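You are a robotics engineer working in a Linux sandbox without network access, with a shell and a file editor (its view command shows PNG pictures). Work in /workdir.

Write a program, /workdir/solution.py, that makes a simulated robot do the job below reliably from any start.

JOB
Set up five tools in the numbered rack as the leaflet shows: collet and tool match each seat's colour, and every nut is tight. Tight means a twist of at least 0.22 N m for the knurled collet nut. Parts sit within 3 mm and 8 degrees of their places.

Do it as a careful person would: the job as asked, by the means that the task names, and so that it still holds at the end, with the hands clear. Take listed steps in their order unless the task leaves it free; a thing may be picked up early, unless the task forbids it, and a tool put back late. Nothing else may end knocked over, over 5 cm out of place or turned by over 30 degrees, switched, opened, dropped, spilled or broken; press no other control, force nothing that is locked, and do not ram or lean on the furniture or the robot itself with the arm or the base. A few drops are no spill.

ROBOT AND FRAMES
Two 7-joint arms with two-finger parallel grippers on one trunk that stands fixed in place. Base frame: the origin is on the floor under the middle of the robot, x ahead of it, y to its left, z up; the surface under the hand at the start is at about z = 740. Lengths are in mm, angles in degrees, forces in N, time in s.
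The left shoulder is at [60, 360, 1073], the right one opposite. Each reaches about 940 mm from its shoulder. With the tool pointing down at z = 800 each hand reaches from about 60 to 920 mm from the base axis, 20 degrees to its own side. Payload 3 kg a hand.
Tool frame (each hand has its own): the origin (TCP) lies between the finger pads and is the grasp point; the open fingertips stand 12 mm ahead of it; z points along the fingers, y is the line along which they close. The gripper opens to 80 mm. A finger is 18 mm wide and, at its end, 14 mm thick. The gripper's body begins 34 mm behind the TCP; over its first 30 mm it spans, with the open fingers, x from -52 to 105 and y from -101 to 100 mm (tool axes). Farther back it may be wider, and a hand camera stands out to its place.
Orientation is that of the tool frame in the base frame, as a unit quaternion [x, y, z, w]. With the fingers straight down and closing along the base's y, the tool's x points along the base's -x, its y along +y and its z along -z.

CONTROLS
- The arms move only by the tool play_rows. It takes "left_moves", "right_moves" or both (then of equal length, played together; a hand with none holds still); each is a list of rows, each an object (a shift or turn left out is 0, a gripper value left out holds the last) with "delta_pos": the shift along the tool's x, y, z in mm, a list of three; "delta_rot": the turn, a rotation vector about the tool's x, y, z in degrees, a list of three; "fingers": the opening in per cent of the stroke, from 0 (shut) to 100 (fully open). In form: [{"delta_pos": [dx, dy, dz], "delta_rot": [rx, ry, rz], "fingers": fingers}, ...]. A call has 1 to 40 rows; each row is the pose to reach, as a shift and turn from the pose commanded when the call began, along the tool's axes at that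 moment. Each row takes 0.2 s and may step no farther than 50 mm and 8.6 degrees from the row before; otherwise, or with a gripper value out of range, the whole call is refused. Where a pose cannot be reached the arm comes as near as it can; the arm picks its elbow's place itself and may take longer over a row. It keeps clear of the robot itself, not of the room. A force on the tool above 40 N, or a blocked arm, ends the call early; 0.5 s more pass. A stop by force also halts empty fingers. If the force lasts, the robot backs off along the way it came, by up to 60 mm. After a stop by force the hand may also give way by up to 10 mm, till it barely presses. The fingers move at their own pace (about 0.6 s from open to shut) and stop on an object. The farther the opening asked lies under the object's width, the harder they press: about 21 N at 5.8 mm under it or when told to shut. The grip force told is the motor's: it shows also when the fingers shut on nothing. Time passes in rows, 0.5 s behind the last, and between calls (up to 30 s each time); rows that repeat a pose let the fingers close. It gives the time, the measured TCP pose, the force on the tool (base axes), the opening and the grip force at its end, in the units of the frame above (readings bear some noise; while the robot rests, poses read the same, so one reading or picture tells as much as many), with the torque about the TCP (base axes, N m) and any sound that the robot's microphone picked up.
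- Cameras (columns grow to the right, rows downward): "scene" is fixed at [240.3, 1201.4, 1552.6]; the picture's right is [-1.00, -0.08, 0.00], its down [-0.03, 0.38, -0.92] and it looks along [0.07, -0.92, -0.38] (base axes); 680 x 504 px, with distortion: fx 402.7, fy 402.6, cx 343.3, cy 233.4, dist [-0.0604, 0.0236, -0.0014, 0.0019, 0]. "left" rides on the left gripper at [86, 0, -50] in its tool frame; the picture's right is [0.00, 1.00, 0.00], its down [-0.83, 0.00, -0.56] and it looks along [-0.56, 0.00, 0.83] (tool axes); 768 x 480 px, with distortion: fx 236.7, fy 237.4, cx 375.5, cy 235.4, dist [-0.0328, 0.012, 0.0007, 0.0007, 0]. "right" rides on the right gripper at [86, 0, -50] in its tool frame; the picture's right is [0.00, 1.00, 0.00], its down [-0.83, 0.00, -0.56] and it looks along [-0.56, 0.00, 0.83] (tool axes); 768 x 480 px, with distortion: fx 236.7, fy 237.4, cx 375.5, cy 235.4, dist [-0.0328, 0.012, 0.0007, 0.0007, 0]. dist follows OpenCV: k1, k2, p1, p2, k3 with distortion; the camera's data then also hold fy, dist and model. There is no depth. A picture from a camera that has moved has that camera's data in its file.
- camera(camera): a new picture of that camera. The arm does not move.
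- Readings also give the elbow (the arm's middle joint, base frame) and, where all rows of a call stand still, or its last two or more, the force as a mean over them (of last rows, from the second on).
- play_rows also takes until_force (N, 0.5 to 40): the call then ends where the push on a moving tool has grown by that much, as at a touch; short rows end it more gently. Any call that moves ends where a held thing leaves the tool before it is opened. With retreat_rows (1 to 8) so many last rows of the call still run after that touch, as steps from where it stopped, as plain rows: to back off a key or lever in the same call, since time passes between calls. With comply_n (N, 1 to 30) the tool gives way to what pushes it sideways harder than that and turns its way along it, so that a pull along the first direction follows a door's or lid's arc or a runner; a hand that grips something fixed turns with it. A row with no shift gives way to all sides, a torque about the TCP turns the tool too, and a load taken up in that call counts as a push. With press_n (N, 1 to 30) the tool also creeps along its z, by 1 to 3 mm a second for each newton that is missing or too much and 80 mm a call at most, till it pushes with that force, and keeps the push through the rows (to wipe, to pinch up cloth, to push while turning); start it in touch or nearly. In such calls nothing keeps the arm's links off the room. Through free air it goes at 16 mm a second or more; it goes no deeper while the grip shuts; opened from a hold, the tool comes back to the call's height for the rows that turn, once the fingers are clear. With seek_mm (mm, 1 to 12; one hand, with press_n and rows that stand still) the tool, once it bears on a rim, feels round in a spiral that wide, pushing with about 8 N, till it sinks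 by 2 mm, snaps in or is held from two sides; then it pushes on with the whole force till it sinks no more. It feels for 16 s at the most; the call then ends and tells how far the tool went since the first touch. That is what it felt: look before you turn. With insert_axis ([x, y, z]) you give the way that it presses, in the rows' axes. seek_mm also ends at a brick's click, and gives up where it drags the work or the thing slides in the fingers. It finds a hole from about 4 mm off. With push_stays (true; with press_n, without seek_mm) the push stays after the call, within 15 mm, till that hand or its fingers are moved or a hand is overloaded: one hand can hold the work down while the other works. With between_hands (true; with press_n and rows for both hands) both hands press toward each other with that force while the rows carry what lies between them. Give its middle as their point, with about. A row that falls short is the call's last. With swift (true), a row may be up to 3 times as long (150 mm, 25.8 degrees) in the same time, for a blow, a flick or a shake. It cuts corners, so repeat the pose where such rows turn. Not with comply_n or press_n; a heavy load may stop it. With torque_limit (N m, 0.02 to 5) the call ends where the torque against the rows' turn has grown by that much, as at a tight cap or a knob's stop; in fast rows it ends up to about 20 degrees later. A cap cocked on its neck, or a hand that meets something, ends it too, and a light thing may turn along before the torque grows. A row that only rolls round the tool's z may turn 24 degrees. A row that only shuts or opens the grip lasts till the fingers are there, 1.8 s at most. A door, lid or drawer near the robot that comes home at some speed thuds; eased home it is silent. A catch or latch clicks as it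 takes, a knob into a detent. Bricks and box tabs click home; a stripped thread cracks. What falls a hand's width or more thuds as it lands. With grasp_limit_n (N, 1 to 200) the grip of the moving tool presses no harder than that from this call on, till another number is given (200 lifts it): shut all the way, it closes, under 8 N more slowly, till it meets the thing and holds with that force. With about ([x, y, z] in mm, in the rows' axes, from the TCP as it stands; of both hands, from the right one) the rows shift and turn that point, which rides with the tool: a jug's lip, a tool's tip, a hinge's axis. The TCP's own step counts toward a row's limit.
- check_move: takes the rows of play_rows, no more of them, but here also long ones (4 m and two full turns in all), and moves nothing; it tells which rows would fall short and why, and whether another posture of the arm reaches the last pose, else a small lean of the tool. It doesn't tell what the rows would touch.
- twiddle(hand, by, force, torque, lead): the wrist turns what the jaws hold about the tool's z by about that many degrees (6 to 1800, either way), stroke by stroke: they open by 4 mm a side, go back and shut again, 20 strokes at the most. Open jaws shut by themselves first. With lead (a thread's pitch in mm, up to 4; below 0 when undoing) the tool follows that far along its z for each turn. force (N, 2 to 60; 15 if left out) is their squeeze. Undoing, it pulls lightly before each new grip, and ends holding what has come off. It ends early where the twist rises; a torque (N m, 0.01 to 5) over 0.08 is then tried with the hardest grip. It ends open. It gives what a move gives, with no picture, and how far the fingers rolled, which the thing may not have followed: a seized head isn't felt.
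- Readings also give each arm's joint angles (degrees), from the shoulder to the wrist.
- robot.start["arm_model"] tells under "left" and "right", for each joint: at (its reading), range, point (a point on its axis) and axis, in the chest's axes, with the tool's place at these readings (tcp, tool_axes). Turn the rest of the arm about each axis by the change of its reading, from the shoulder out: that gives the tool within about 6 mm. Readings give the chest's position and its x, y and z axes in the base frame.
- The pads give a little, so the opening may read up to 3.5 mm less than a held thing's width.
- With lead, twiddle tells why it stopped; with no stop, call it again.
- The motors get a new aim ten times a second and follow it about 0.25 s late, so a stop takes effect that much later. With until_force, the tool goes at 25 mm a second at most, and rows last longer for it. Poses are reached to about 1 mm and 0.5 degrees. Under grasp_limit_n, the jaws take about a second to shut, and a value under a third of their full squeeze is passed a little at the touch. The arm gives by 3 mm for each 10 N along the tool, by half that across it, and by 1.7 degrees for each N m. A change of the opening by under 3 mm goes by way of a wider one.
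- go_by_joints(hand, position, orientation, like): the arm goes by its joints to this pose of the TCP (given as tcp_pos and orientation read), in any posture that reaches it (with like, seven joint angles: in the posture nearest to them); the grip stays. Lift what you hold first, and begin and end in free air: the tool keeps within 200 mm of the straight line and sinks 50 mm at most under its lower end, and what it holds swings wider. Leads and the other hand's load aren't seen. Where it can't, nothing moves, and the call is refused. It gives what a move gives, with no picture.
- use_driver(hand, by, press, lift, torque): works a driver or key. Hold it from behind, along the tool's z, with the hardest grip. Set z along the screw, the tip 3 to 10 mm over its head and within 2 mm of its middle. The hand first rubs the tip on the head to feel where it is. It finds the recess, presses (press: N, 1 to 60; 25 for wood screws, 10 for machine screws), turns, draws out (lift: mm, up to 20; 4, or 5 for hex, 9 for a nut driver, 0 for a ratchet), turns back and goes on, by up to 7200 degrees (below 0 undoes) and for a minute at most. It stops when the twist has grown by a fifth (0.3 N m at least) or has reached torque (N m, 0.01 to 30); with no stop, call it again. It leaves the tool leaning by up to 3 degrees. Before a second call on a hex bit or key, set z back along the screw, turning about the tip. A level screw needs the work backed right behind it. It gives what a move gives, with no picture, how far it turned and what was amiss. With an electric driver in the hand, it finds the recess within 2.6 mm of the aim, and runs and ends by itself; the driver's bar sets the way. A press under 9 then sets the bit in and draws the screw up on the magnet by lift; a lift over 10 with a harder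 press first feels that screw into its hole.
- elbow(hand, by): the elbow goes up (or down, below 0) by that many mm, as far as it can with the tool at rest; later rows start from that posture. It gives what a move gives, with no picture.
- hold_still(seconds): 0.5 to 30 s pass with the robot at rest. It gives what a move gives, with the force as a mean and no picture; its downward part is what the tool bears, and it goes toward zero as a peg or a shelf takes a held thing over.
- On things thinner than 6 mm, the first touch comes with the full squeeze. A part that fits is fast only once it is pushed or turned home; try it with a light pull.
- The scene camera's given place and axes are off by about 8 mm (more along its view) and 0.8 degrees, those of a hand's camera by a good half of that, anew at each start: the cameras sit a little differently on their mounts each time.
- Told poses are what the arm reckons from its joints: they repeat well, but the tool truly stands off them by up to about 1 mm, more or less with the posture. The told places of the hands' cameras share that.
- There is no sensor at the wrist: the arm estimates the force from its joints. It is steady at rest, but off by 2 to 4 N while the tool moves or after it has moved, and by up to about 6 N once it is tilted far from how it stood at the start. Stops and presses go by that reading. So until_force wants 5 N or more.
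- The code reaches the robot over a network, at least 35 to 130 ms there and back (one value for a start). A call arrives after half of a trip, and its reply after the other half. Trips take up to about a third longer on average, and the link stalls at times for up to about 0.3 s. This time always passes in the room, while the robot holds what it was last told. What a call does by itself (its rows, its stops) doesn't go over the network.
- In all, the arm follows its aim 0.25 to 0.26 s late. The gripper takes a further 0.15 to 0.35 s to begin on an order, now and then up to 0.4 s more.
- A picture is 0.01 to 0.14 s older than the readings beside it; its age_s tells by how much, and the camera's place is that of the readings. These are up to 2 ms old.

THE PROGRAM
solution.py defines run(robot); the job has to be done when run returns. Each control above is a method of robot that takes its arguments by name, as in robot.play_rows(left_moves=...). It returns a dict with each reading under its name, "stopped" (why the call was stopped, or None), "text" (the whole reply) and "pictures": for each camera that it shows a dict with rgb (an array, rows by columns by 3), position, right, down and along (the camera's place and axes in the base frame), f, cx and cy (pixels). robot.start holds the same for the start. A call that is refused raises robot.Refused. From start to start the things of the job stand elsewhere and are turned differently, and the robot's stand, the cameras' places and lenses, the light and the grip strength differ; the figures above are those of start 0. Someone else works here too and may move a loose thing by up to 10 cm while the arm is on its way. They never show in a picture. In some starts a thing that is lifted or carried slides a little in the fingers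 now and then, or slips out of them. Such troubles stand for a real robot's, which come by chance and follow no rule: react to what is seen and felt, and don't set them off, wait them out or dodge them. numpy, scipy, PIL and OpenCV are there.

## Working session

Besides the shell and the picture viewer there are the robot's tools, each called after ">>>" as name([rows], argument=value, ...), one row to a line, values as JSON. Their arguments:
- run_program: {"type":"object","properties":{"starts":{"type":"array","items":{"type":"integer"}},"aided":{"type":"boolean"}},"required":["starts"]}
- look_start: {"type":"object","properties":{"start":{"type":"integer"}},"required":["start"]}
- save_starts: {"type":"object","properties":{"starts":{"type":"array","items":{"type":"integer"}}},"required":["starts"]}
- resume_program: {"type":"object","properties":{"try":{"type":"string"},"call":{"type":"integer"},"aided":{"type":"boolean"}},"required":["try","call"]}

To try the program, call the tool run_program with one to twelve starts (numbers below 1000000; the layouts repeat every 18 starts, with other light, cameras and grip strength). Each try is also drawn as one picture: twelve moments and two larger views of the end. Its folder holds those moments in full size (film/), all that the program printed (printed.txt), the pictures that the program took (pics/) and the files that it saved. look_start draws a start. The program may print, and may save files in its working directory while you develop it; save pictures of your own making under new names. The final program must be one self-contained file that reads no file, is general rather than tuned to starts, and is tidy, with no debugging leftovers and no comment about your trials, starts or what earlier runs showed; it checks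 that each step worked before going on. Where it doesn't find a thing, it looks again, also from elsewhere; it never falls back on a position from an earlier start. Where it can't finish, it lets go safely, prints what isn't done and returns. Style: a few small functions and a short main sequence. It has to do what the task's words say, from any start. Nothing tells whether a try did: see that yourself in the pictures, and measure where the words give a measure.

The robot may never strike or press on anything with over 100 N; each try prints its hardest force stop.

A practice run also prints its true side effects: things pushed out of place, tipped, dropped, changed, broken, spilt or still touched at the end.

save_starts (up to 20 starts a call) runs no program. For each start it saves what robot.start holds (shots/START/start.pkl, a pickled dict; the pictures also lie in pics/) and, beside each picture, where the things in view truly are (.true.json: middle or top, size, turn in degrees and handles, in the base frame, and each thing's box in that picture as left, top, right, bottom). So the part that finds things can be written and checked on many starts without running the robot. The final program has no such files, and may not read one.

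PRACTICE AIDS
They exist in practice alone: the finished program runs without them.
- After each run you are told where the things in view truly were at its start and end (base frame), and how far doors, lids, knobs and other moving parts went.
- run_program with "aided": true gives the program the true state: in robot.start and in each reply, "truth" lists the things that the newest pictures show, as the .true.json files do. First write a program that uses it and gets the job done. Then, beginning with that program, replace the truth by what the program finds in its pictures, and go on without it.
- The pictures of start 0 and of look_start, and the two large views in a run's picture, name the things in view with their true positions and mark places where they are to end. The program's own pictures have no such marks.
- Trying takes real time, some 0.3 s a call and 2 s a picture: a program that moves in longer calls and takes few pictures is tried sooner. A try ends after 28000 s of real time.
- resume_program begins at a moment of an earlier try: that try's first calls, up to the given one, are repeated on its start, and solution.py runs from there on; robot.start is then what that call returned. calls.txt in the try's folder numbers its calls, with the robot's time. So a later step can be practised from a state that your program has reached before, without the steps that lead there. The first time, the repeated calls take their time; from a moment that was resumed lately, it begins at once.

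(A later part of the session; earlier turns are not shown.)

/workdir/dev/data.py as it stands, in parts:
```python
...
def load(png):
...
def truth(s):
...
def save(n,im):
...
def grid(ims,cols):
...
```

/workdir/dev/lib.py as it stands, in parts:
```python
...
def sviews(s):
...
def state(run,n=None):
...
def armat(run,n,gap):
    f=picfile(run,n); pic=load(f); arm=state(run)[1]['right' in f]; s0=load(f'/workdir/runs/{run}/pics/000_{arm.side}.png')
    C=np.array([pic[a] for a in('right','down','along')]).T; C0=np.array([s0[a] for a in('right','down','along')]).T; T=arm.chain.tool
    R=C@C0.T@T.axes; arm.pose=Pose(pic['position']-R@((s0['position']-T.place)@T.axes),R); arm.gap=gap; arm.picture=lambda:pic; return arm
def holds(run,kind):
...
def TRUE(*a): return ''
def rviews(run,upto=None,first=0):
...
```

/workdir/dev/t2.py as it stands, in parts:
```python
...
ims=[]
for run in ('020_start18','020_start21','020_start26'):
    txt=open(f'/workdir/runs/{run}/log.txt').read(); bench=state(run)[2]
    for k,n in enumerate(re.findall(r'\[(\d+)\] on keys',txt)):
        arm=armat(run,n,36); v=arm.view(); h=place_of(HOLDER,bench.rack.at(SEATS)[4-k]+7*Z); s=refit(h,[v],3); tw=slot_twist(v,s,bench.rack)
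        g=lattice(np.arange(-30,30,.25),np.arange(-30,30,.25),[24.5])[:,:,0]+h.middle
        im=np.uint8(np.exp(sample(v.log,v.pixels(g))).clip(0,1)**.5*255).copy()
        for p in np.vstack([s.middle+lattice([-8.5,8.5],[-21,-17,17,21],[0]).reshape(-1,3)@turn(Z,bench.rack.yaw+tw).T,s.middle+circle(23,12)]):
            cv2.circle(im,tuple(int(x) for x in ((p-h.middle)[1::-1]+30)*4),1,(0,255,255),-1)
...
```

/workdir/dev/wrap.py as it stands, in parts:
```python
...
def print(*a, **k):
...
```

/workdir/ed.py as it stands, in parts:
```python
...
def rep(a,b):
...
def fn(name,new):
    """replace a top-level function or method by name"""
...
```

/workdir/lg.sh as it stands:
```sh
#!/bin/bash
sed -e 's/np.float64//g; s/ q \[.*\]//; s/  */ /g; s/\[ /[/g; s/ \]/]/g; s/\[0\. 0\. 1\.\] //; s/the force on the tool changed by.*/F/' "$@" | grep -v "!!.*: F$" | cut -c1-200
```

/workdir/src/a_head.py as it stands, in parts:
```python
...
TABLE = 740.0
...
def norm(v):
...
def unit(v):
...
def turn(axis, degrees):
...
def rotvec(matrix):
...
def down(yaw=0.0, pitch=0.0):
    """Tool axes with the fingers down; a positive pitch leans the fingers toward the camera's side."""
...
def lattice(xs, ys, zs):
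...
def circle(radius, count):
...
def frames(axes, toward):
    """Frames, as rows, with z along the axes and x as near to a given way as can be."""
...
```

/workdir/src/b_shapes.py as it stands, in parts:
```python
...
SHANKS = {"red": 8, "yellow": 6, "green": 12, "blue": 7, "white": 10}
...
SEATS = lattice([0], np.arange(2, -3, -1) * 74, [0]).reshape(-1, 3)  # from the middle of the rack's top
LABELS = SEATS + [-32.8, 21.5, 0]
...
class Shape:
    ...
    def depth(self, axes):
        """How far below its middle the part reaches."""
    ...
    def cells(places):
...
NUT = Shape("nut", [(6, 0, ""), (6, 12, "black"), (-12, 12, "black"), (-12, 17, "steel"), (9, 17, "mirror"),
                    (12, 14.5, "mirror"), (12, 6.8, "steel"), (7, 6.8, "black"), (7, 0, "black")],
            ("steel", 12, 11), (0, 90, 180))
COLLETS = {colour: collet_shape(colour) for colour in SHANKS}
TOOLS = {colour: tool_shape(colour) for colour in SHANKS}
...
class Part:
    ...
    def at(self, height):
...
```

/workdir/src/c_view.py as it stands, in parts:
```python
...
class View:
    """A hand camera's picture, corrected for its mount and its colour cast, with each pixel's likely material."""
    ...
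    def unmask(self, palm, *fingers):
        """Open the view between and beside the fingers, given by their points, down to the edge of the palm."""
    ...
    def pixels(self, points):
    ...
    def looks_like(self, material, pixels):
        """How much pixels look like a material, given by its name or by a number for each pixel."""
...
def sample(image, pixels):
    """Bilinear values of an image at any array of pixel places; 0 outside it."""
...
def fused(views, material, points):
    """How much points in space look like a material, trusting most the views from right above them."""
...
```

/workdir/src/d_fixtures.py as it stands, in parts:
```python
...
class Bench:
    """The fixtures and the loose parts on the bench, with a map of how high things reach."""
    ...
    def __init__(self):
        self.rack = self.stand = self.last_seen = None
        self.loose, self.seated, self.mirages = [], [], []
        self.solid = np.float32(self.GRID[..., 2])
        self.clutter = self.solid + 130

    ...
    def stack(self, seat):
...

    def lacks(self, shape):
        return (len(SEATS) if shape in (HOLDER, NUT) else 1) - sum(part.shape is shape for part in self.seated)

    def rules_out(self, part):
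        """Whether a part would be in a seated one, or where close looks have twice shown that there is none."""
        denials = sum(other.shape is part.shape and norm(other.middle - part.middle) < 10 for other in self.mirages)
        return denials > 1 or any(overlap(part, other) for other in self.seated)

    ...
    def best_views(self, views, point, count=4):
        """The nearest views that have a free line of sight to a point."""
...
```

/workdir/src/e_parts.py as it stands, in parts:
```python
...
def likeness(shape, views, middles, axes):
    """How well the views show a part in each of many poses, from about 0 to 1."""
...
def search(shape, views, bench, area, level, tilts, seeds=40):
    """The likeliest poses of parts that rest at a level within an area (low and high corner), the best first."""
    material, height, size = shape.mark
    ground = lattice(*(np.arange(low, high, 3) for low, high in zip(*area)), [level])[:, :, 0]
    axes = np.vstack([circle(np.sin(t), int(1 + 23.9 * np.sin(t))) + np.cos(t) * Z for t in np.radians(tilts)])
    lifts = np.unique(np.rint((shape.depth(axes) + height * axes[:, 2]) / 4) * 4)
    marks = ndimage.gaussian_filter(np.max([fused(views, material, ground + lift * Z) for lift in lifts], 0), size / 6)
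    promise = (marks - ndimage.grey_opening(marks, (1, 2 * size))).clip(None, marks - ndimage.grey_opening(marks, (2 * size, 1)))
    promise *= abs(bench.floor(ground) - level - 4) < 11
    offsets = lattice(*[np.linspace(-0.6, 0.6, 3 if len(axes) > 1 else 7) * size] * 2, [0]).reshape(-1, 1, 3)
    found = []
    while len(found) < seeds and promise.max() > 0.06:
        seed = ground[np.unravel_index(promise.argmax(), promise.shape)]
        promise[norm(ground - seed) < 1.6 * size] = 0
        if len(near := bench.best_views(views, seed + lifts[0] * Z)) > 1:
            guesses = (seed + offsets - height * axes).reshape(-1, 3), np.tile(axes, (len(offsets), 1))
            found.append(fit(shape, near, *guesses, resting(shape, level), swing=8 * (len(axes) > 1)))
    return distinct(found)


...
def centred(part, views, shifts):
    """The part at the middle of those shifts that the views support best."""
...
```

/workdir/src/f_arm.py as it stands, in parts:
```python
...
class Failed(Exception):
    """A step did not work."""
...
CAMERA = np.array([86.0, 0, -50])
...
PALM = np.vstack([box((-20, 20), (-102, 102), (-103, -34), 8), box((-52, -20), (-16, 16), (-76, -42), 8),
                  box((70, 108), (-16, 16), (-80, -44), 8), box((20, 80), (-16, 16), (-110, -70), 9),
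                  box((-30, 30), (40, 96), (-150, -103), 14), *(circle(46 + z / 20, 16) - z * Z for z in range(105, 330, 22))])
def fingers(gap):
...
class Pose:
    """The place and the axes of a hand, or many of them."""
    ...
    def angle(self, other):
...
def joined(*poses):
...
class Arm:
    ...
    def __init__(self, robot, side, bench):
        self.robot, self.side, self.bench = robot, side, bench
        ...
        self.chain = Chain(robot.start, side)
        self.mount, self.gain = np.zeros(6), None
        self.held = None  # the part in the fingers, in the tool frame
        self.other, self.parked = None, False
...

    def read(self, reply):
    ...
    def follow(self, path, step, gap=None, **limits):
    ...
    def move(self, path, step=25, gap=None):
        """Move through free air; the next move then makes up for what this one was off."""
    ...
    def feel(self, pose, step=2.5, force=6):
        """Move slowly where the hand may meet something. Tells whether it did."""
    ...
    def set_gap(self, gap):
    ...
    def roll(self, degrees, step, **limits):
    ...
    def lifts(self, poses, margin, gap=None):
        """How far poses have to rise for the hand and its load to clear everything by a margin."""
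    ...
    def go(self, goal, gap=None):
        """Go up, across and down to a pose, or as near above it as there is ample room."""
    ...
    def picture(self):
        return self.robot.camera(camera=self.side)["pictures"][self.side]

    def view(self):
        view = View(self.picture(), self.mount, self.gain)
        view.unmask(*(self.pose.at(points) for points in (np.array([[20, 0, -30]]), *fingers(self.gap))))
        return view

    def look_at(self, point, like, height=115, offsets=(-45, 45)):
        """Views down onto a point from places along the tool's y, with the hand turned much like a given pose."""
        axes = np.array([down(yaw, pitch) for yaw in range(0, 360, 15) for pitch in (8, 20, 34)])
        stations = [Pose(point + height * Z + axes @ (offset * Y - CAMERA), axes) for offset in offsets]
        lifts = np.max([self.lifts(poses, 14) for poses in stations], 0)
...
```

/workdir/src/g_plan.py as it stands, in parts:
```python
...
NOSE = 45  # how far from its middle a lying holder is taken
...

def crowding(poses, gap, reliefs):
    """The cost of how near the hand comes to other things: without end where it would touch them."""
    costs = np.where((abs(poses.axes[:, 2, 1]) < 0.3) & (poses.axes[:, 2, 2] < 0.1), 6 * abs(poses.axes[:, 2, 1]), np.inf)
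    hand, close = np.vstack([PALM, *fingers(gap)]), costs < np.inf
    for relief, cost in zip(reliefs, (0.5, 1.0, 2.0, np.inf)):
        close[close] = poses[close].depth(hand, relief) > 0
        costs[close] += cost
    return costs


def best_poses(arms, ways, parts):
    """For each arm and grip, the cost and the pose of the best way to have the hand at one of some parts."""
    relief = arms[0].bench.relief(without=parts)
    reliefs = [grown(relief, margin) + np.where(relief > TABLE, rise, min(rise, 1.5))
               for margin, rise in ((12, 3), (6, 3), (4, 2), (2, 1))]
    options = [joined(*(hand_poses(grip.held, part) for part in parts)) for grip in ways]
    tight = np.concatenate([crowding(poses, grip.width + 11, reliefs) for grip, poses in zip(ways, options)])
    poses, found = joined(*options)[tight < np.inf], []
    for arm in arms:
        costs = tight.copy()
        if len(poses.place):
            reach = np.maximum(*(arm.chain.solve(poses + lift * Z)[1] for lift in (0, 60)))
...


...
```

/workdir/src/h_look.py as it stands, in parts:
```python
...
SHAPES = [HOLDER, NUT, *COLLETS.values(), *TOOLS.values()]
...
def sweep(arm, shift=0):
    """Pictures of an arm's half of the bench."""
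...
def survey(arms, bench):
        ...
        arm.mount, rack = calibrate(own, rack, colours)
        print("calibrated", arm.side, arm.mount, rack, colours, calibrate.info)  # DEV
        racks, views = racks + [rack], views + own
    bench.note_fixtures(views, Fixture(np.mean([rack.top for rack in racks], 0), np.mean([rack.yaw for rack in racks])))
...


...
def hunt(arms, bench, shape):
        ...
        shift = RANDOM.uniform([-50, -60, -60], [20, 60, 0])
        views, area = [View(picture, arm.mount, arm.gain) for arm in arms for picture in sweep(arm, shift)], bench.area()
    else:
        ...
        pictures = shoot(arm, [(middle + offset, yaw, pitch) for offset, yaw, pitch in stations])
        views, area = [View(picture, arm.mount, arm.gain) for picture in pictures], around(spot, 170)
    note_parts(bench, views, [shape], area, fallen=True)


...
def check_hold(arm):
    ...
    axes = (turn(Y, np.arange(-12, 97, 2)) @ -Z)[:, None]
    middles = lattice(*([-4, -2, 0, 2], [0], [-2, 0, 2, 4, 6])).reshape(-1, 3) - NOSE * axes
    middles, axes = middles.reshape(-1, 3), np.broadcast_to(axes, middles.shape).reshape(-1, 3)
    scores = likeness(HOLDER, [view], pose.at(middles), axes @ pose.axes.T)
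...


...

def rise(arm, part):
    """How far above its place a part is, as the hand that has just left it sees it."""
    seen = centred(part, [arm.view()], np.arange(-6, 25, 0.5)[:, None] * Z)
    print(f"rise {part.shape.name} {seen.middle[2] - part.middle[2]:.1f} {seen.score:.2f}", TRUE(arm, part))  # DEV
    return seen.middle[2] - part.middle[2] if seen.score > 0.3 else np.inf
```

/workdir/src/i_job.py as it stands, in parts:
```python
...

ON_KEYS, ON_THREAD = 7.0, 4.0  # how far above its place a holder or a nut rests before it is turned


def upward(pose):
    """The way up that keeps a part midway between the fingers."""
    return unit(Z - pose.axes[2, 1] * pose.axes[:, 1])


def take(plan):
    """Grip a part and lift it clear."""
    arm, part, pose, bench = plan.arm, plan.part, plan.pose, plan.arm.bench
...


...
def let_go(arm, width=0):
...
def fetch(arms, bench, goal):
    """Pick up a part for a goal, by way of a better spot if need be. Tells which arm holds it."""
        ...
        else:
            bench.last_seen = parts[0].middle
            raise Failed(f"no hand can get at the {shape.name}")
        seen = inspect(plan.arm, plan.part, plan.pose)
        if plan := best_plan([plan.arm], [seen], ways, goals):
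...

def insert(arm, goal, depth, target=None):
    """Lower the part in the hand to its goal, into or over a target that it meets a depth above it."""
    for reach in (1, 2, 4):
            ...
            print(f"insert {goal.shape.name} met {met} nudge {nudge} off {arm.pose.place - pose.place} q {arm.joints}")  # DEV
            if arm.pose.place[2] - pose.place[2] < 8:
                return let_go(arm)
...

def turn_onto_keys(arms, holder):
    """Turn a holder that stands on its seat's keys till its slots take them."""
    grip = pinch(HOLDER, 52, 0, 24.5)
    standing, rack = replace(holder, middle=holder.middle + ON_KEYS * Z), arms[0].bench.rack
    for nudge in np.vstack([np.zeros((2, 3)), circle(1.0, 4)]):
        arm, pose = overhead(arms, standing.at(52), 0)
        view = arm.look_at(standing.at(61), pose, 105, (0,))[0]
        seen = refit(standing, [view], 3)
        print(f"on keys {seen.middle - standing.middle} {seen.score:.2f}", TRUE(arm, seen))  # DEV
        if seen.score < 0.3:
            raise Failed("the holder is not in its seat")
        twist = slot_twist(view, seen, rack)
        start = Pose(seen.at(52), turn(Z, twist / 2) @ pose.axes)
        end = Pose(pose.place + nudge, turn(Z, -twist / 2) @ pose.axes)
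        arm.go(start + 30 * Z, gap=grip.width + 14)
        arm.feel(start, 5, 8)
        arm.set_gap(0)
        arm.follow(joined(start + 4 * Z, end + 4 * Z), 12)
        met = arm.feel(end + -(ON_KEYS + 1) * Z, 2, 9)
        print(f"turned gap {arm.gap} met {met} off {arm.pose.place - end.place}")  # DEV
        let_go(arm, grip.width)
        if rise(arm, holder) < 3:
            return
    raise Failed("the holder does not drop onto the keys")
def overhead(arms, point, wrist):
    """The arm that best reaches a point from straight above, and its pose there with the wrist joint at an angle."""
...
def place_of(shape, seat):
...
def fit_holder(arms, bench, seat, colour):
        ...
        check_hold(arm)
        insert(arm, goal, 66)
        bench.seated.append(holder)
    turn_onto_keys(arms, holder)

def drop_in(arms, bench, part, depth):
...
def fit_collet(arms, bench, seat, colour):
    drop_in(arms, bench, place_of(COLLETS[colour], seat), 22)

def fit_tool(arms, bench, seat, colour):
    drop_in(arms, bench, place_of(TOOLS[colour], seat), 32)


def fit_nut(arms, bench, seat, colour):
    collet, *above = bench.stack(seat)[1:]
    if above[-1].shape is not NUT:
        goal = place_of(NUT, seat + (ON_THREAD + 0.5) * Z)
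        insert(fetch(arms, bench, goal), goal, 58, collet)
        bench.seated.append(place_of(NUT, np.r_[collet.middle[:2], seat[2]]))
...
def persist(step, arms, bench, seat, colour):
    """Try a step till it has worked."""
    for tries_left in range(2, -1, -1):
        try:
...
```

View /workdir/v/a.png

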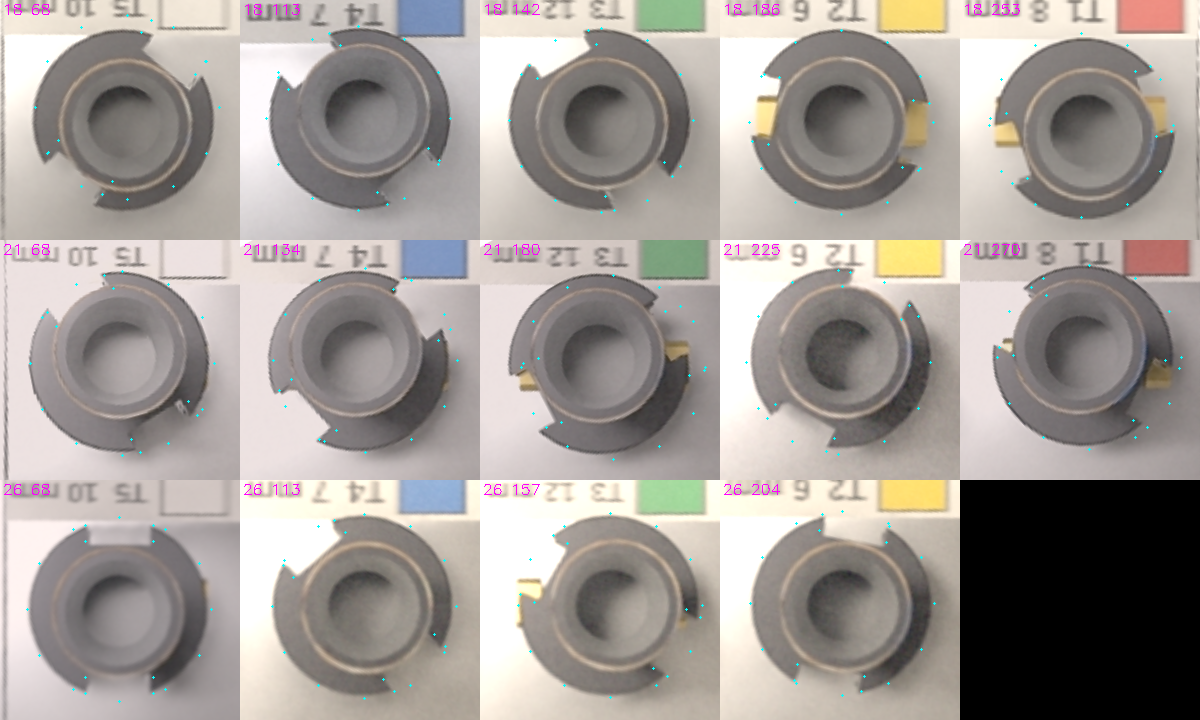

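```bash
cd /workdir; for r in 019_start18 019_start29 020_start18 020_start21; do echo $r; ./lg.sh runs/$r/log.txt runs/$r/printed.txt 2>/dev/null| grep -E "target holder" | sed 's/.*target holder \[[^]]*\]//' | cut -c1-70 | head -8; done
```

```text
019_start18
019_start29
 0.42 moved [0.18 -0.15 0.] | err [1.3 -0.3 0.] tilt 0
 0.47 moved [0.05 -0.59 0.] | err [1.1 -0.8 0.] tilt 0
 0.43 moved [0.02 -0.2 0.] | err [1.1 -1. 0.] tilt 0
 0.42 moved [0.14 0.48 0.] | err [1.3 -0.5 0.] tilt 0
 0.47 moved [-0.05 -0.06 0.] | err [1.2 -0.6 0.] tilt 0
 0.46 moved [0.51 0.17 0.] | err [1.5 -0. 0.] tilt 0
 0.43 moved [-0.7 0.08 0.] | err [0.8 0. 0.] tilt 0
 0.43 moved [0.35 -0.39 0.] | err [1.1 -0.3 0.] tilt 0
020_start18
 0.52 moved [-0.06 -0.17 0.] | err [-0.1 -0.7 0.] tilt 0
 0.57 moved [-0. 0.56 0.] | err [-0.3 -0. 0.] tilt 0
 0.57 moved [-0.09 0.37 0.] | err [0.4 -1.2 0.] tilt 0
 0.63 moved [-0.06 0.32 0.] | err [-0.8 -0.2 0.] tilt 0
020_start21
 0.58 moved [0.18 0.08 0.] | err [0. -0.9 0.] tilt 0
 0.51 moved [-0.7 0.38 0.] | err [-0.9 -0.6 0.] tilt 0
 0.50 moved [-5.28 1.34 0.] | err [-4.5 1.4 -7.] tilt 17
 0.48 moved [0.51 -0.2 0.] | err [-4. 1.2 -7.] tilt 17
 0.47 moved [-0.16 0.12 0.] | err [-4.1 1.3 -7.] tilt 17
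 0.57 moved [4.55 0.12 0.] | err [-0.6 0.4 0.] tilt 0
 0.56 moved [-0.74 0.72 0.] | err [0. -0.3 0.] tilt 0
 0.54 moved [-0.19 0.78 0.] | err [-0.4 -0.2 0.] tilt 0
```

```bash
cd /workdir; cat ed.py; python - <<'E'
from ed import *
rep('''        return self.robot.camera(camera=self.side)["pictures"][self.side]

    def view(self):
        view = View(self.picture(), self.mount, self.gain)
        view.unmask(*(self.pose.at(points) for points in (np.array([[20, 0, -30]]), *fingers(self.gap))))
        return view
''','''        gripper = [self.pose.at(points) for points in (np.array([[20, 0, -30]]), *fingers(self.gap))]
        return {**self.robot.camera(camera=self.side)["pictures"][self.side], "gripper": gripper}

    def view(self, picture=None):
        view = View(picture or self.picture(), self.mount, self.gain)
        view.unmask(*view.picture["gripper"])
        return view
''')
rep("racks, views = racks + [rack], views + own","racks, views = racks + [rack], views + [arm.view(picture) for picture in pictures[arm]]")
rep("[View(picture, arm.mount, arm.gain) for arm in arms for picture in sweep(arm, shift)]","[arm.view(picture) for arm in arms for picture in sweep(arm, shift)]")
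rep("[View(picture, arm.mount, arm.gain) for picture in pictures], around","[arm.view(picture) for picture in pictures], around")
rep("if len(near := bench.best_views(views, seed + lifts[0] * Z)) > 1:","if near := bench.best_views(views, seed + lifts[0] * Z):")
rep('''        """Whether a part would be in a seated one, or where close looks have twice shown that there is none."""
''','''        """Whether a part would be a label, or in a seated part, or where two tries have shown that none is to be had."""
        label = norm(self.rack.at(LABELS) - part.at(part.shape.mark[1])).min() < 20
''')
rep("return denials > 1 or any","return label or denials > 1 or any")
rep("self.loose, self.seated, self.mirages = [], [], []","self.loose, self.seated, self.mirages, self.fumbles = [], [], [], []")
rep('''            bench.last_seen = parts[0].middle
            raise''','''            bench.last_seen = parts[0].middle
            bench.mirages.append(parts[0])
            raise''')
fn('crowding','''def crowding(poses, gap, reliefs):
    """The cost of how near the hand comes to other things: without end where it would touch them."""
    rolls = abs(poses.axes[:, 2, 1])
    costs = np.where((rolls < 0.52) & (poses.axes[:, 2, 2] < 0.1), 6 * rolls, np.inf)
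    hand, close = np.vstack([PALM, *fingers(gap)]), costs < np.inf
    slanted = close & (rolls > 0.1)
    for relief, cost in zip(reliefs, (0.5, 1.0, 2.0, np.inf)):
        close[close] = poses[close].depth(hand, relief) > 0
        costs[close] += cost
    for back in (15, 35):
        costs[slanted] += np.where((poses + back * upward(poses))[slanted].depth(hand, reliefs[-1]) > 0, np.inf, 0)
    return costs


def upward(poses):
    """The way up that keeps a part midway between the fingers."""
    return unit(Z - poses.axes[..., 2:, 1] * poses.axes[..., 1])
''')
rep('''def upward(pose):
    """The way up that keeps a part midway between the fingers."""
    return unit(Z - pose.axes[2, 1] * pose.axes[:, 1])


''','')
rep('''    poses, found = joined(*options)[tight < np.inf], []
''','''    poses, found = joined(*options)[tight < np.inf], []
    for fumble in arms[0].bench.fumbles if len(poses.place) else []:
        tight[tight < np.inf] += (norm(poses.place - fumble.place) < 15) * (2 + 2 * (poses.angle(fumble) < 15))
''')
rep('''            take(plan)
            if goal''','''            bench.fumbles.append(plan.pose)
            take(plan)
            bench.fumbles.pop()
            if goal''')
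rep('''    middles = lattice(*([-4, -2, 0, 2], [0], [-2, 0, 2, 4, 6])).reshape(-1, 3) - NOSE * axes
''','''    middles = lattice([-4, -2, 0, 2], [0], -NOSE - np.arange(-2, 13, 2)).reshape(-1, 3) @ frames(axes[:, 0], np.cross(axes[:, 0], Y))
''')
fn('slot_twist','''def find_slots(view, holder):
    """Where the middle of a holder that stands in a seat is, and the yaw of its slots, from a view down onto it."""
    def light(points):
        return sample(view.log, view.pixels(points + 24.5 * Z)).mean(-1)

    middles = holder.middle + lattice(*[np.linspace(-4, 4, 33)] * 2, [0]).reshape(-1, 3)
    rings = light(middles[:, None, None] + np.array([circle(radius, 60) for radius in np.arange(21, 24.1, 0.5)]))
    middle = middles[(rings[:, 3:] - rings[:, :-3]).clip(0, 0.7).mean(2).max(1).argmax()]
    yaws = np.arange(0, 180, 0.5)
    strips = lattice([-11.5, -10, 10, 11.5, -7, -5.5, -2, 2, 5.5, 7], np.r_[-20.5:-17:1, 17.5:21:1], [0])[:, :, 0]
    strips = light(middle + strips @ turn(Z, yaws).mT[:, None]).mean(2)
    contrast = ndimage.gaussian_filter1d(strips[:, 4:].mean(1) - strips[:, :4].mean(1), 4, mode="wrap")
    print("slot", middle - holder.middle, yaws[contrast.argmax()], contrast.max())  # DEV
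    return middle, yaws[contrast.argmax()]
''')
E
sed -i 's/arm.picture=lambda:pic; return arm/pic["gripper"]=[arm.pose.at(p) for p in (np.array([[20,0,-30]]),*fingers(gap))]; arm.picture=lambda:pic; return arm/' dev/lib.py
sed -i 's/s=refit(h,\[v\],3); tw=slot_twist(v,s,bench.rack)/m,tw=find_slots(v,h); s=replace(h,middle=m)/; s/bench.rack.yaw+tw/tw/' dev/t2.py; rm -f v/a.png; python dev/t2.py | tr '\n' ';'
```

```text
import glob
def rep(a,b):
    hits=[p for p in sorted(glob.glob('/workdir/src/*.py')) if a in open(p).read()]
    n=sum(open(p).read().count(a) for p in hits)
    if n!=1: print('!!! REP',n,repr(a[:90])); return
    s=open(hits[0]).read(); open(hits[0],'w').write(s.replace(a,b))
def fn(name,new):
    """replace a top-level function or method by name"""
    import re
    hits=[(p,m) for p in sorted(glob.glob('/workdir/src/*.py')) for m in re.finditer(r'^( *)def '+name+r'\(.*\n(?:\1 .*\n|\n+(?=\1 ))*',open(p).read(),re.M)]
    if len(hits)!=1: print('!!! FN',name,len(hits)); return
    p,m=hits[0]; s=open(p).read(); rest=s[m.end():]
    open(p,'w').write(s[:m.start()]+(new.strip('\n')+'\n'+rest if new else rest.lstrip('\n')))
slot [0.   0.75 0.  ] 50.0 0.70504147;slot [-0.25 -0.5   0.  ] 130.5 0.59789026;slot [-0.25 -0.75  0.  ] 120.0 0.7119509;slot [-0.25  0.25  0.  ] 168.5 0.47482684;slot [2.   0.75 0.  ] 19.5 0.53613806;slot [ 0.25 -0.25  0.  ] 123.5 0.20288834;slot [ 0.25 -0.75  0.  ] 41.5 0.62459207;slot [ 1.   -0.75  0.  ] 27.5 0.49208033;slot [-0.25  0.    0.  ] 61.0 0.5852088;slot [-1.    0.75  0.  ] 152.0 0.3382789;slot [ 2.5  -0.25  0.  ] 90.0 0.49694216;slot [1.5 0.5 0. ] 131.0 0.6331356;slot [1.25 1.75 0.  ] 150.5 0.6176903;slot [1.   0.25 0.  ] 80.0 0.5656991;
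```

View /workdir/v/a.png

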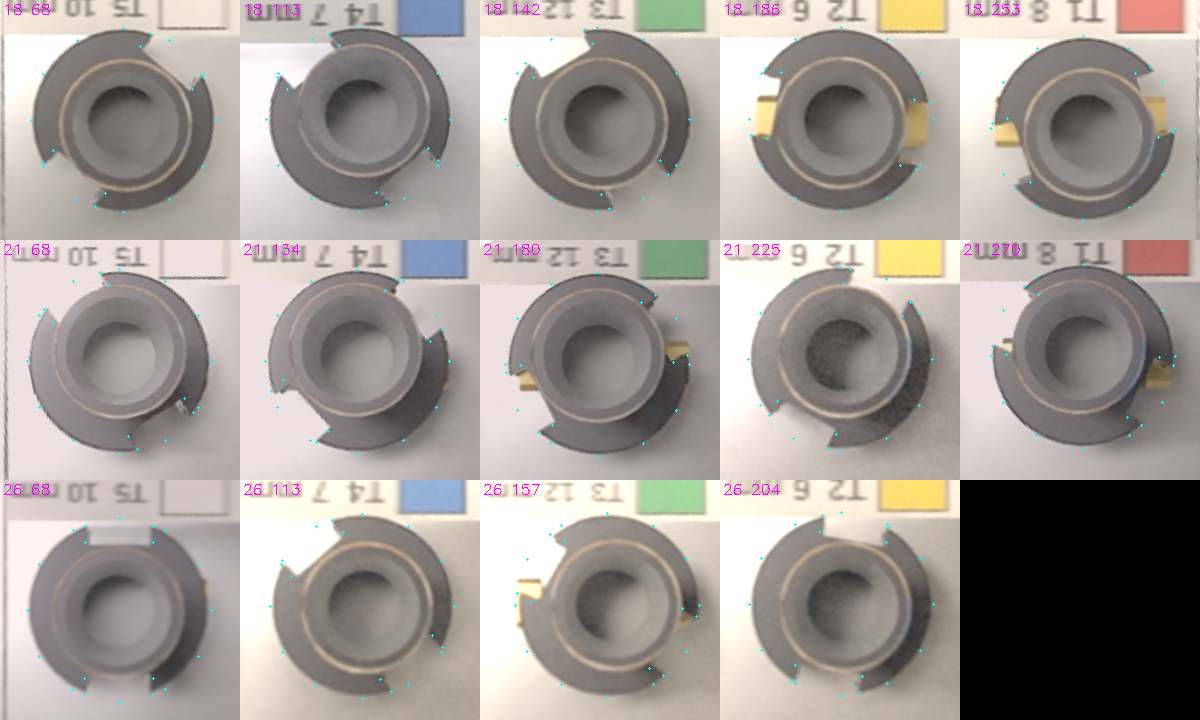

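```bash
cd /workdir; python - <<'E'
from ed import *
rep('''        self.mount, self.gain = np.zeros(6), None
''','''        self.mount, self.eye, self.gain = np.zeros(6), CAMERA, None
''')
rep("axes @ (offset * Y - CAMERA)","axes @ (offset * Y - self.eye)")
rep('''        print("calibrated"''','''        arm.eye = (own[-1].eye - arm.pose.place) @ arm.pose.axes
        print("calibrated"''')
fn('rise','''def rise(arm, part):
    """How far above its place a part is, as the hand that has just left it sees it: without end if it is cocked or gone."""
    views = [arm.view()]
    seen = centred(part, views, np.arange(-6, 25, 0.5)[:, None] * Z)
    axes = unit(Z + np.vstack([circle(lean, 12) for lean in (0.2, 0.3, 0.45)]))
    middles = part.middle + lattice([-2, 0, 2], [-2, 0, 2], [3, 7, 11]).reshape(-1, 3)
    cocked = likeness(part.shape, views, middles.repeat(len(axes), 0), np.tile(axes, (len(middles), 1))).max()
    print(f"rise {part.shape.name} {seen.middle[2] - part.middle[2]:.1f} {seen.score:.2f} cocked {cocked:.2f}", TRUE(arm, part))  # DEV
    return seen.middle[2] - part.middle[2] if seen.score > max(0.35, cocked - 0.08) else np.inf
''')
fn('turn_onto_keys','''def turn_onto_keys(arms, holder):
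    """Turn a holder that stands on its seat's keys till its slots take them."""
    standing = replace(holder, middle=holder.middle + ON_KEYS * Z)
    arm, pose = overhead(arms, standing.at(52))
    for nudge in np.vstack([np.zeros((2, 3)), circle(1.0, 4)]):
        middle, yaw = find_slots(arm.look_at(standing.at(61), pose, 115, (0,))[0], standing)
        twist = (yaw - arm.bench.rack.yaw + 120) % 180 - 120
        start, end = pose + (middle - standing.middle), Pose(pose.place + nudge, turn(Z, -twist) @ pose.axes)
        arm.go(start + 30 * Z, gap=68)
        arm.feel(start, 5, 8)
        arm.set_gap(0)
        if not 20 < arm.gap < 30:
            let_go(arm, 25)
            arm.bench.unseat(holder)
            raise Failed("the holder is not in its seat")
        arm.follow(joined(start + 4 * Z, end + 4 * Z), 12)
        met = arm.feel(end + -(ON_KEYS + 1) * Z, 2, 9)
        print(f"turned gap {arm.gap} met {met} off {arm.pose.place - end.place}")  # DEV
        let_go(arm)
        if rise(arm, holder) < 2:
            return
    raise Failed("the holder does not drop onto the keys")
''')
rep('''    def lacks(self, shape):''','''    def unseat(self, part):
        self.seated.remove(part)
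        self.last_seen = part.middle

    def lacks(self, shape):''')
fn('overhead','''def overhead(arms, point):
    """The arm that best reaches a point of the rack from straight above, and its pose there."""
    arm = min(arms, key=lambda arm: max(norm(arm.chain.points[0] - point), 740) + 10 * arm.parked)
    return arm, Pose(point, down(arm.bench.rack.yaw))
''')
fn('tighten','''def stroke(arm, place, way=1, **limits):
    """Wind the wrist back, grip a nut and turn it. Tells how far it went and whether it held against the limit."""
    arm.set_gap(46)
    arm.roll(-45 - 140 * way - arm.joints[6], 23)
    arm.move(Pose(place, frames(-Z, arm.aim.axes[:, 0]).T), 10)
    arm.set_gap(0)
    if not 29 < arm.gap < 37:
        raise Failed("the fingers did not get hold of the nut")
    start = arm.pose
    stop = arm.roll(280 * way, 12, **limits)
    turned = (way * rotvec(start.axes.T @ arm.pose.axes)[2] + 30) % 360 - 30
    print(f"stroke gap {arm.gap} turned {turned:.0f} off {arm.pose.place - place} {stop and stop[:110]} q {arm.joints}")  # DEV
    return turned, "torque" in stop


def tighten(arms, nut):
    """Screw a nut down till it twice holds against more than the twist asked for, then as hard as the fingers can."""
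    arm, pose = overhead(arms, nut.at(NUT.half + 7.8))
    arm.go(pose + 50 * Z, gap=46)
    arm.move(pose + 22 * Z, 12)
    arm.feel(pose, 4)
    total = holds = 0
    try:
        for _ in range(12):
            turned, held = stroke(arm, pose.place, torque_limit=TIGHT + 0.03)
            total, holds = total + turned, held * (1 + holds * (turned < 70))
            if holds == 2:
                arm.roll(45, 4)
                break
    finally:
        let_go(arm, 35)
    if holds < 2 or rise(arm, nut) > (1.5 if total < 600 else 4):
        raise Failed("the nut does not come home tight")
''')
rep("def stroke(arm, place, way=1, **limits):","def stroke(arm, place, torque):")
rep("arm.roll(-45 - 140 * way - arm.joints[6], 23)","arm.roll(arm.chain.low[6] + 24 - arm.joints[6], 23)")
rep("arm.roll(280 * way, 12, **limits)","arm.roll(280, 12, torque_limit=torque)")
rep("(way * rotvec(start","(rotvec(start")
rep("stroke(arm, pose.place, torque_limit=TIGHT + 0.03)","stroke(arm, pose.place, TIGHT + 0.03)")
rep("against the limit.","against a torque.")
rep('''rests before it is turned
''','''rests before it is turned
TIGHT = 0.22  # N m
''')
rep('''def insert(arm, goal, depth, target=None):
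    """Lower the part in the hand to its goal, into or over a target that it meets a depth above it."""''','''def insert(arm, goal, depth, slack, target=None):
    """Lower the part in the hand into or over a target, which it meets a depth above its goal, to within a slack."""''')
rep("if arm.pose.place[2] - pose.place[2] < 8:","if arm.pose.place[2] - pose.place[2] < slack:")
rep("insert(arm, goal, 66)\n        bench.seated.append(holder)\n","insert(arm, goal, 66, 18)\n        bench.seated.append(holder)\n        if rise(arm, holder) < 1:\n            return\n")
fn('drop_in','''def drop_in(arms, bench, part, depth, slack):
    """Fetch a collet, a tool or a nut and let it go just above its place."""
    rest = ON_THREAD * (part.shape is NUT)
    goal = replace(part, middle=part.middle + max(rest + 0.5, 2.5) * Z)
    arm = fetch(arms, bench, goal)
    target = bench.stack(part.middle)[:2][-1]
    insert(arm, goal, depth, slack, target)
    part.middle[:2] = target.middle[:2]
    bench.seated.append(part)
    if rise(arm, part) > rest + 4.5:
        bench.unseat(part)
        raise Failed(f"the {part.shape.name} is not in its place")
''')
rep("place_of(COLLETS[colour], seat), 22)","place_of(COLLETS[colour], seat), 19.5, 9)")
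rep("place_of(TOOLS[colour], seat), 32)","place_of(TOOLS[colour], seat), 29.5, 16)")
fn('fit_nut','''def fit_nut(arms, bench, seat, colour):
    if bench.stack(seat)[-1].shape is not NUT:
        drop_in(arms, bench, place_of(NUT, seat), 58, 5)
    tighten(arms, bench.stack(seat)[-1])
''')
rep("range(2, -1, -1)","range(4, -1, -1)")
E
grep -h "torque" runs/01[0-5]*/printed.txt | grep -o "stopped in.*" | cut -c1-200 | head -3
cat > dev/t3.py <<'E'
from lib import *
for run in ('020_start18','020_start21','020_start26'):
    txt=open(f'/workdir/runs/{run}/log.txt').read(); bench=state(run)[2]
    for m in re.finditer(r'\[(\d+)\] rise (holder|nut|\w+ \w+)',txt):
        c=re.findall(r'== fit_\w+ (\w+)',txt[:m.start()])[-1]; sh=next(s for s in SHAPES if s.name==m[2])
        arm=armat(run,m[1],2*sh.radii[np.argmax(sh.heights)-1]+11); rise(arm,place_of(sh,bench.rack.at(SEATS)[list(SHANKS).index(c)]))
E
python dev/t3.py | sed 's/rise //' | sort | paste - - -; cd dev; python t_plan.py 0 1 2 3 4 5 > /tmp/p1 & python t_plan.py 6 7 8 9 10 11 > /tmp/p2 &  python t_plan.py 12 13 14 15 16 17 > /tmp/p3; wait; cat /tmp/p[123]; nproc
```

```text
stopped in row 14 (left hand): the torque grew by the amount asked; the commanded pose is now the measured one {}
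blue collet -0.9 0.85 cocked 0.76 	blue collet 0.4 0.82 cocked 0.76 	blue tool 2.8 0.62 cocked 0.56 
green collet 0.3 0.86 cocked 0.79 	green collet 0.3 0.86 cocked 0.80 	green tool 3.2 0.65 cocked 0.58 
holder -0.6 0.68 cocked 0.54 	holder -0.6 0.70 cocked 0.51 	holder -1.1 0.71 cocked 0.54 
holder -1.2 0.70 cocked 0.59 	holder -1.6 0.64 cocked 0.49 	holder -1.8 0.72 cocked 0.50 
holder -2.2 0.66 cocked 0.48 	holder -2.2 0.70 cocked 0.55 	holder -2.4 0.71 cocked 0.53 
holder -2.5 0.71 cocked 0.59 	holder -2.8 0.66 cocked 0.56 	holder -3.0 0.71 cocked 0.58 
holder -3.0 0.73 cocked 0.56 	holder -3.8 0.42 cocked 0.64 	nut 0.8 0.56 cocked 0.62 
nut 3.0 0.65 cocked 0.68 	nut 3.2 0.63 cocked 0.64 	nut 3.2 0.70 cocked 0.67 
red collet -0.2 0.85 cocked 0.86 	red tool 3.6 0.56 cocked 0.55 	white collet -0.4 0.70 cocked 0.74 
white collet -1.8 0.80 cocked 0.75 	white tool 1.5 0.61 cocked 0.51 	yellow collet -1.8 0.83 cocked 0.79 
yellow collet 0.1 0.92 cocked 0.85 	yellow tool 2.4 0.55 cocked 0.52 	
0: | l-20c1 r-50c2 l-80c7 (lw18c3) r-60c7 (lw18c3) r-70c3 | r-30c4 l-10c2 l-10c3 r0c2 l0c2 | l-10c1 l0c0 r0c0 r0c0 r0c0 | l0c1 l0c1 r0c0 r0c1 l10c1 18s
1: | l-30c2 l-60c3 l-70c11 (rw18c3) r-70c3 (lw18c3) r-80c4 | r-10c2 r0c2 r-20c3 r0c2 r0c2 | r0c0 r0c0 r0c0 r0c0 r0c0 | r0c0 r0c0 r0c0 l0c0 r-30c3 19s
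2: | l-40c3 r-60c4* r-70c6 (rw18c3) r-50c2 (lw18c3) r-80c4 | r0c2 l0c2 r0c2 r0c2 r0c2 | r0c0 r0c0 r0c0 r0c0 r0c0 | r0c1 r0c1 r-10c1 r-20c2 r20c2 19s
3: | r-60c3 (lw18c3) l-50c2 (lw18c3) r-60c2 (rw18c3) r-60c2 (lw18c5) r-60c2 | r0c2 r0c2 r0c2 r0c2 r0c2 | r0c0 r0c0 r0c0 r0c0 r0c0 | r0c1 r0c1 r0c1 l0c1 r10c1 26s
4: | r-50c3 l-80c6* (lw46c3) l-50c2 (lw18c3) r-50c2 (lw18c3) r-60c2 | r10c3 r0c2 r0c2 r0c2 r0c2 | r0c0 r0c0 r0c0 r0c0 r0c0 | r0c0 r0c1 r0c1 r-10c1 r-10c1 20s
5: | l-10c1 r-80c7 (lw18c3) r-60c3 (lw18c3) r-60c2 (lw18c4) r-60c2 | r0c2 r0c2 r0c2 r0c2 r0c2 | r0c0 r0c0 r0c0 r0c0 r0c0 | r0c1 r0c1 r0c1 r-10c1 r-30c3 15s
6: | l-60c5 l-80c11 (lw18c3) r-60c4 (lw18c4) r-60c3 STUCK[array([884., 338.])] | r-20c3 r-10c2 l-20c5 r0c2 r0c2 | r-20c2 r0c0 r0c0 r0c0 r0c0 | l0c0 l0c0 r0c0 l0c1 r-20c2 20s
7: | l-30c2 r-40c4 l-30c4 (lw46c3) r-80c5 (lw18c3) r-80c4 | l0c2 r-20c3 l-20c3 r0c2 r0c2 | r-10c1 r0c0 r0c0 r0c0 r0c0 | l0c1 r0c1 r0c1 r0c1 r-30c3 19s
8: | r-20c2 l-70c8* (lw46c3) l-60c3 (lw18c3) r-60c3 (lw18c3) r-60c3 | l0c2 r0c2 l0c2 r0c2 r0c2 | l0c0 l0c0 r0c0 r0c0 r0c0 | l0c0 r0c1 r0c1 r-10c1 r-20c2 20s
9: | l-40c2 l-40c4 l-80c6 (lw18c3) r-60c3 (lw18c4) r-60c2 | r0c2 r0c2 r10c2 l10c2 r0c2 | r0c0 r0c0 r0c0 r0c0 r0c0 | r0c1 r0c1 r0c0 r0c1 r10c1 18s
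10: | l0c0* l-60c3 r-60c4 (lw18c3) r-70c5 (lw18c5) r-80c4 | l0c2 r0c2 r0c2 r0c2 r0c2 | r0c0 r0c0 r0c0 r0c0 r0c0 | r0c1 r0c1 l0c1 r-30c3 r40c3 17s
11: | r0c0* r-30c2 r-50c2 l-40c4 (rw46c5) r-70c3 | r0c2 r0c2 r0c2 r0c2 r-10c3 | r0c0 r0c0 r0c0 r0c0 r0c0 | r0c1 r0c1 r0c1 r0c0 r0c0 15s
12: | r-40c2 r-70c6 r-80c11 (rw46c3) r-70c4 (lw18c5) r-80c4 | r0c2 r-10c3 r0c2 r0c2 r0c2 | r0c0 r0c0 r0c0 r0c0 r0c0 | r0c1 r0c1 r0c1 l0c1 l20c2 19s
13: | l-70c3 (rw18c3) l-60c3 (lw18c3) l-60c3 (lw46c3) r-60c3 (lw18c6) r-70c3 | l0c2 r0c2 r-10c3 r0c2 l0c2 | r-10c1 r0c0 r0c0 r0c0 r0c0 | l0c0 r0c0 r0c0 r-10c2 STUCK[array([ 834., -209.])] 22s
14: | l-40c2 l-40c3 l-60c4 (rw46c3) r-70c5 (lw18c3) r-80c4 | r0c2 l0c2 r-10c3 r0c2 r0c2 | r0c0 r0c0 r0c0 r0c0 r0c0 | r0c0 l0c0 l0c0 r0c0 r-30c3 18s
15: | r-40c3* (lw46c3) r-60c3 (lw18c3) r-60c3 (rw18c4) r-60c3 (lw18c5) r-60c2 | r0c2 r0c2 r0c2 r0c2 r0c2 | r0c0 r0c0 r0c0 r0c0 r0c0 | r0c0 r0c0 r0c1 r0c1 l-10c1 25s
16: | r-30c3* l-70c4 (lw18c3) l-70c5 (lw46c4) l-80c6 (lw18c5) r-80c4 | l-10c3 l0c2 l0c2 l0c2 r0c2 | l0c0 l0c0 r0c0 r0c0 r0c0 | l0c1 r0c1 r0c1 r0c1 l-10c1 19s
17: | l-40c2 l-50c8 r-70c12 (lw18c3) r-60c3 (rw18c3) r-60c2 | r0c2 r0c2 r0c2 r0c2 r0c2 | r0c0 r0c0 r0c0 r0c0 r0c0 | r0c0 r0c0 r0c1 r-10c1 r-10c1 13s
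2
```

```bash
cd /workdir; grep -h "rise .* collet" runs/019_*/log.txt runs/019_*/printed.txt 2>/dev/null | cut -c1-100; cat > dev/t4.py <<'E'
from lib import *
ims=[]
for s,pt in ((6,[884,338,760]),(13,[834,-209,755])):
    pt=np.array(pt,float); V=sviews(s); V=sorted([v for v in V if 0<v.pixels(pt)[1]<330 and 40<v.pixels(pt)[0]<730],key=lambda v:norm(v.eye-pt))[:2]
    for v in V:
        c=v.pixels(pt); k=2.0; ims.append(np.uint8(255*cv2.warpAffine(np.exp(v.log),np.array([[k,0,200-k*c[0]],[0,k,200-k*c[1]]]),(400,400),flags=cv2.INTER_CUBIC).clip(0,1)**.8)); print(v.eye)
    B=Bench(); B.solid,B.clutter,P=pickle.load(open(f'/workdir/dev/cal/b{s}.pkl','rb')); SH={x.name:x for x in SHAPES}; B.loose=[Part(SH[n],m,a) for n,m,a in P]
    i,j=B.cells(pt); r=B.relief()[i-80:i+80,j-80:j+80][::-1,::-1]; ims.append(cv2.resize(cv2.applyColorMap(np.uint8(((r-740)*2).clip(0,255)),cv2.COLORMAP_TURBO)[...,::-1],(400,400),interpolation=0))
    print([(t['name'],t['centre'],t.get('yaw'),t.get('size')) for t in truth(s) if 'leaf' in t['name'] or norm(np.array(t['centre'])-pt)<110])
save('a',grid(ims,3))
E
rm -f v/a.png; python dev/t4.py
```

```text
rise white collet -1.0 0.77 | err [-0.1 -0.4  0. ] tilt 0
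rise blue collet -1.5 0.79 | err [-0.6 -0.3  0. ] tilt 0
rise green collet -1.2 0.82 | err [-0.9 -0.3  0. ] tilt 0
rise yellow collet -3.2 0.57 | err [  3.7   0.1 -15. ] tilt 87
rise red collet -1.2 0.88 | err [-0.8 -0.8  0. ] tilt 0
rise white collet -0.9 0.76 | err [ 0.3 -0.3  0. ] tilt 0
rise blue collet -0.7 0.86 | err [ 0.2 -0.6  0. ] tilt 0
rise green collet -1.1 0.84 | err [ 0.1 -0.3  0. ] tilt 0
rise yellow collet -0.4 0.81 | err [-0.1 -0.3  0. ] tilt 0
rise red collet -1.6 0.88 | err [ 0.8 -1.6  0. ] tilt 0
[ 717.07  399.84 1046.69]
[ 686.96  130.13 1046.39]
[('tool holder', [886.0, 338.0, 761.0], -120.0, [43.0, 46.0, 122.0])]
[ 688.83 -131.27 1039.9 ]
[ 719.63 -402.47 1039.98]
[('blue banded twist drill', [751.0, -201.0, 781.0], -90.0, [7.0, 7.0, 75.0]), ('knurled collet nut', [835.0, -211.0, 752.0], -95.0, [34.0, 34.0, 24.0])]
```

View /workdir/v/a.png

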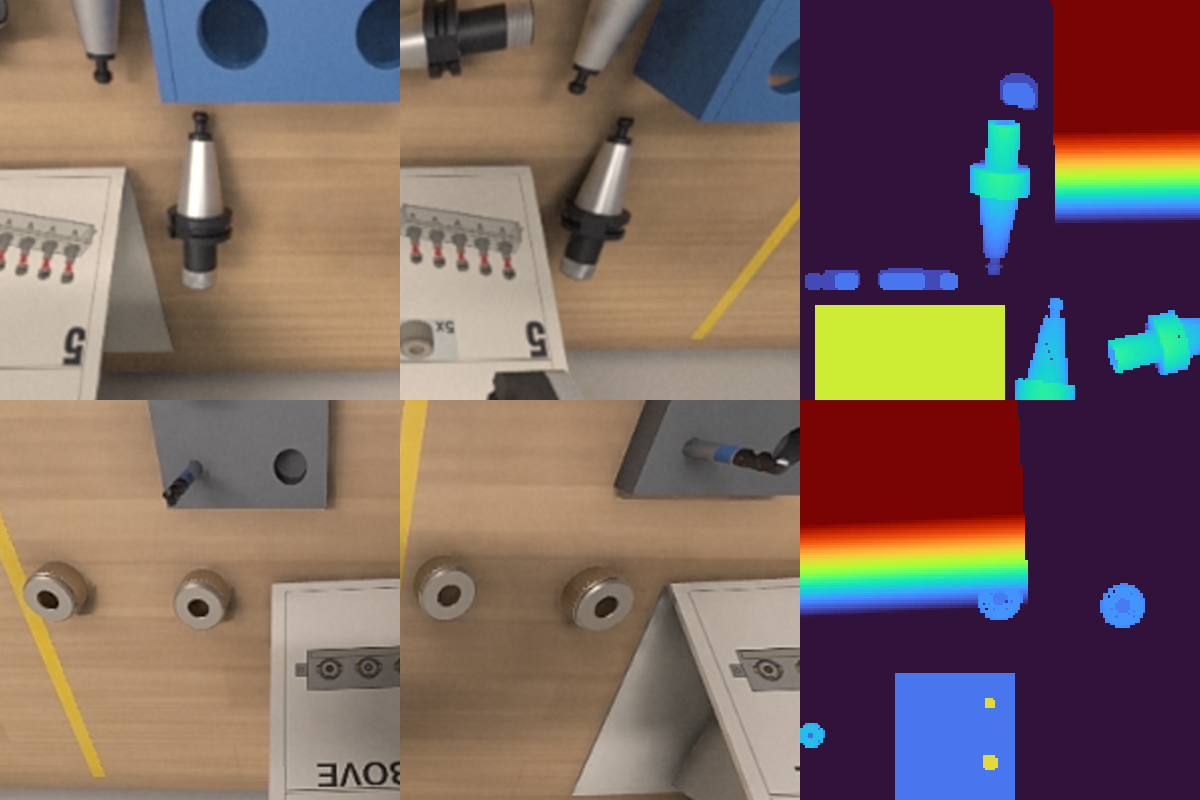

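```bash
cd /workdir; cat > dev/t5.py <<'E'
from lib import *
ims=[]
for s in (13,6,11,'020_start26','020_start21','019_start29'):
    V=sviews(s) if isinstance(s,int) else rviews(s)[0]
    g=lattice(np.arange(980,740,-2),np.arange(560,-340,-2),[TABLE])[:,:,0]
    W=np.sort([sample(v.clear,p)*v.looks_like('wood',p) for v in V for p in [v.pixels(g)]],0)
    ims+=[fused(V,'steel',g),1-fused(V,'wood',g),1-W[-1]]
save('a',grid([np.pad(i,2,constant_values=.5) for i in ims],3))
E
rm -f v/a.png; python dev/t5.py
```

```text
(no output)
```

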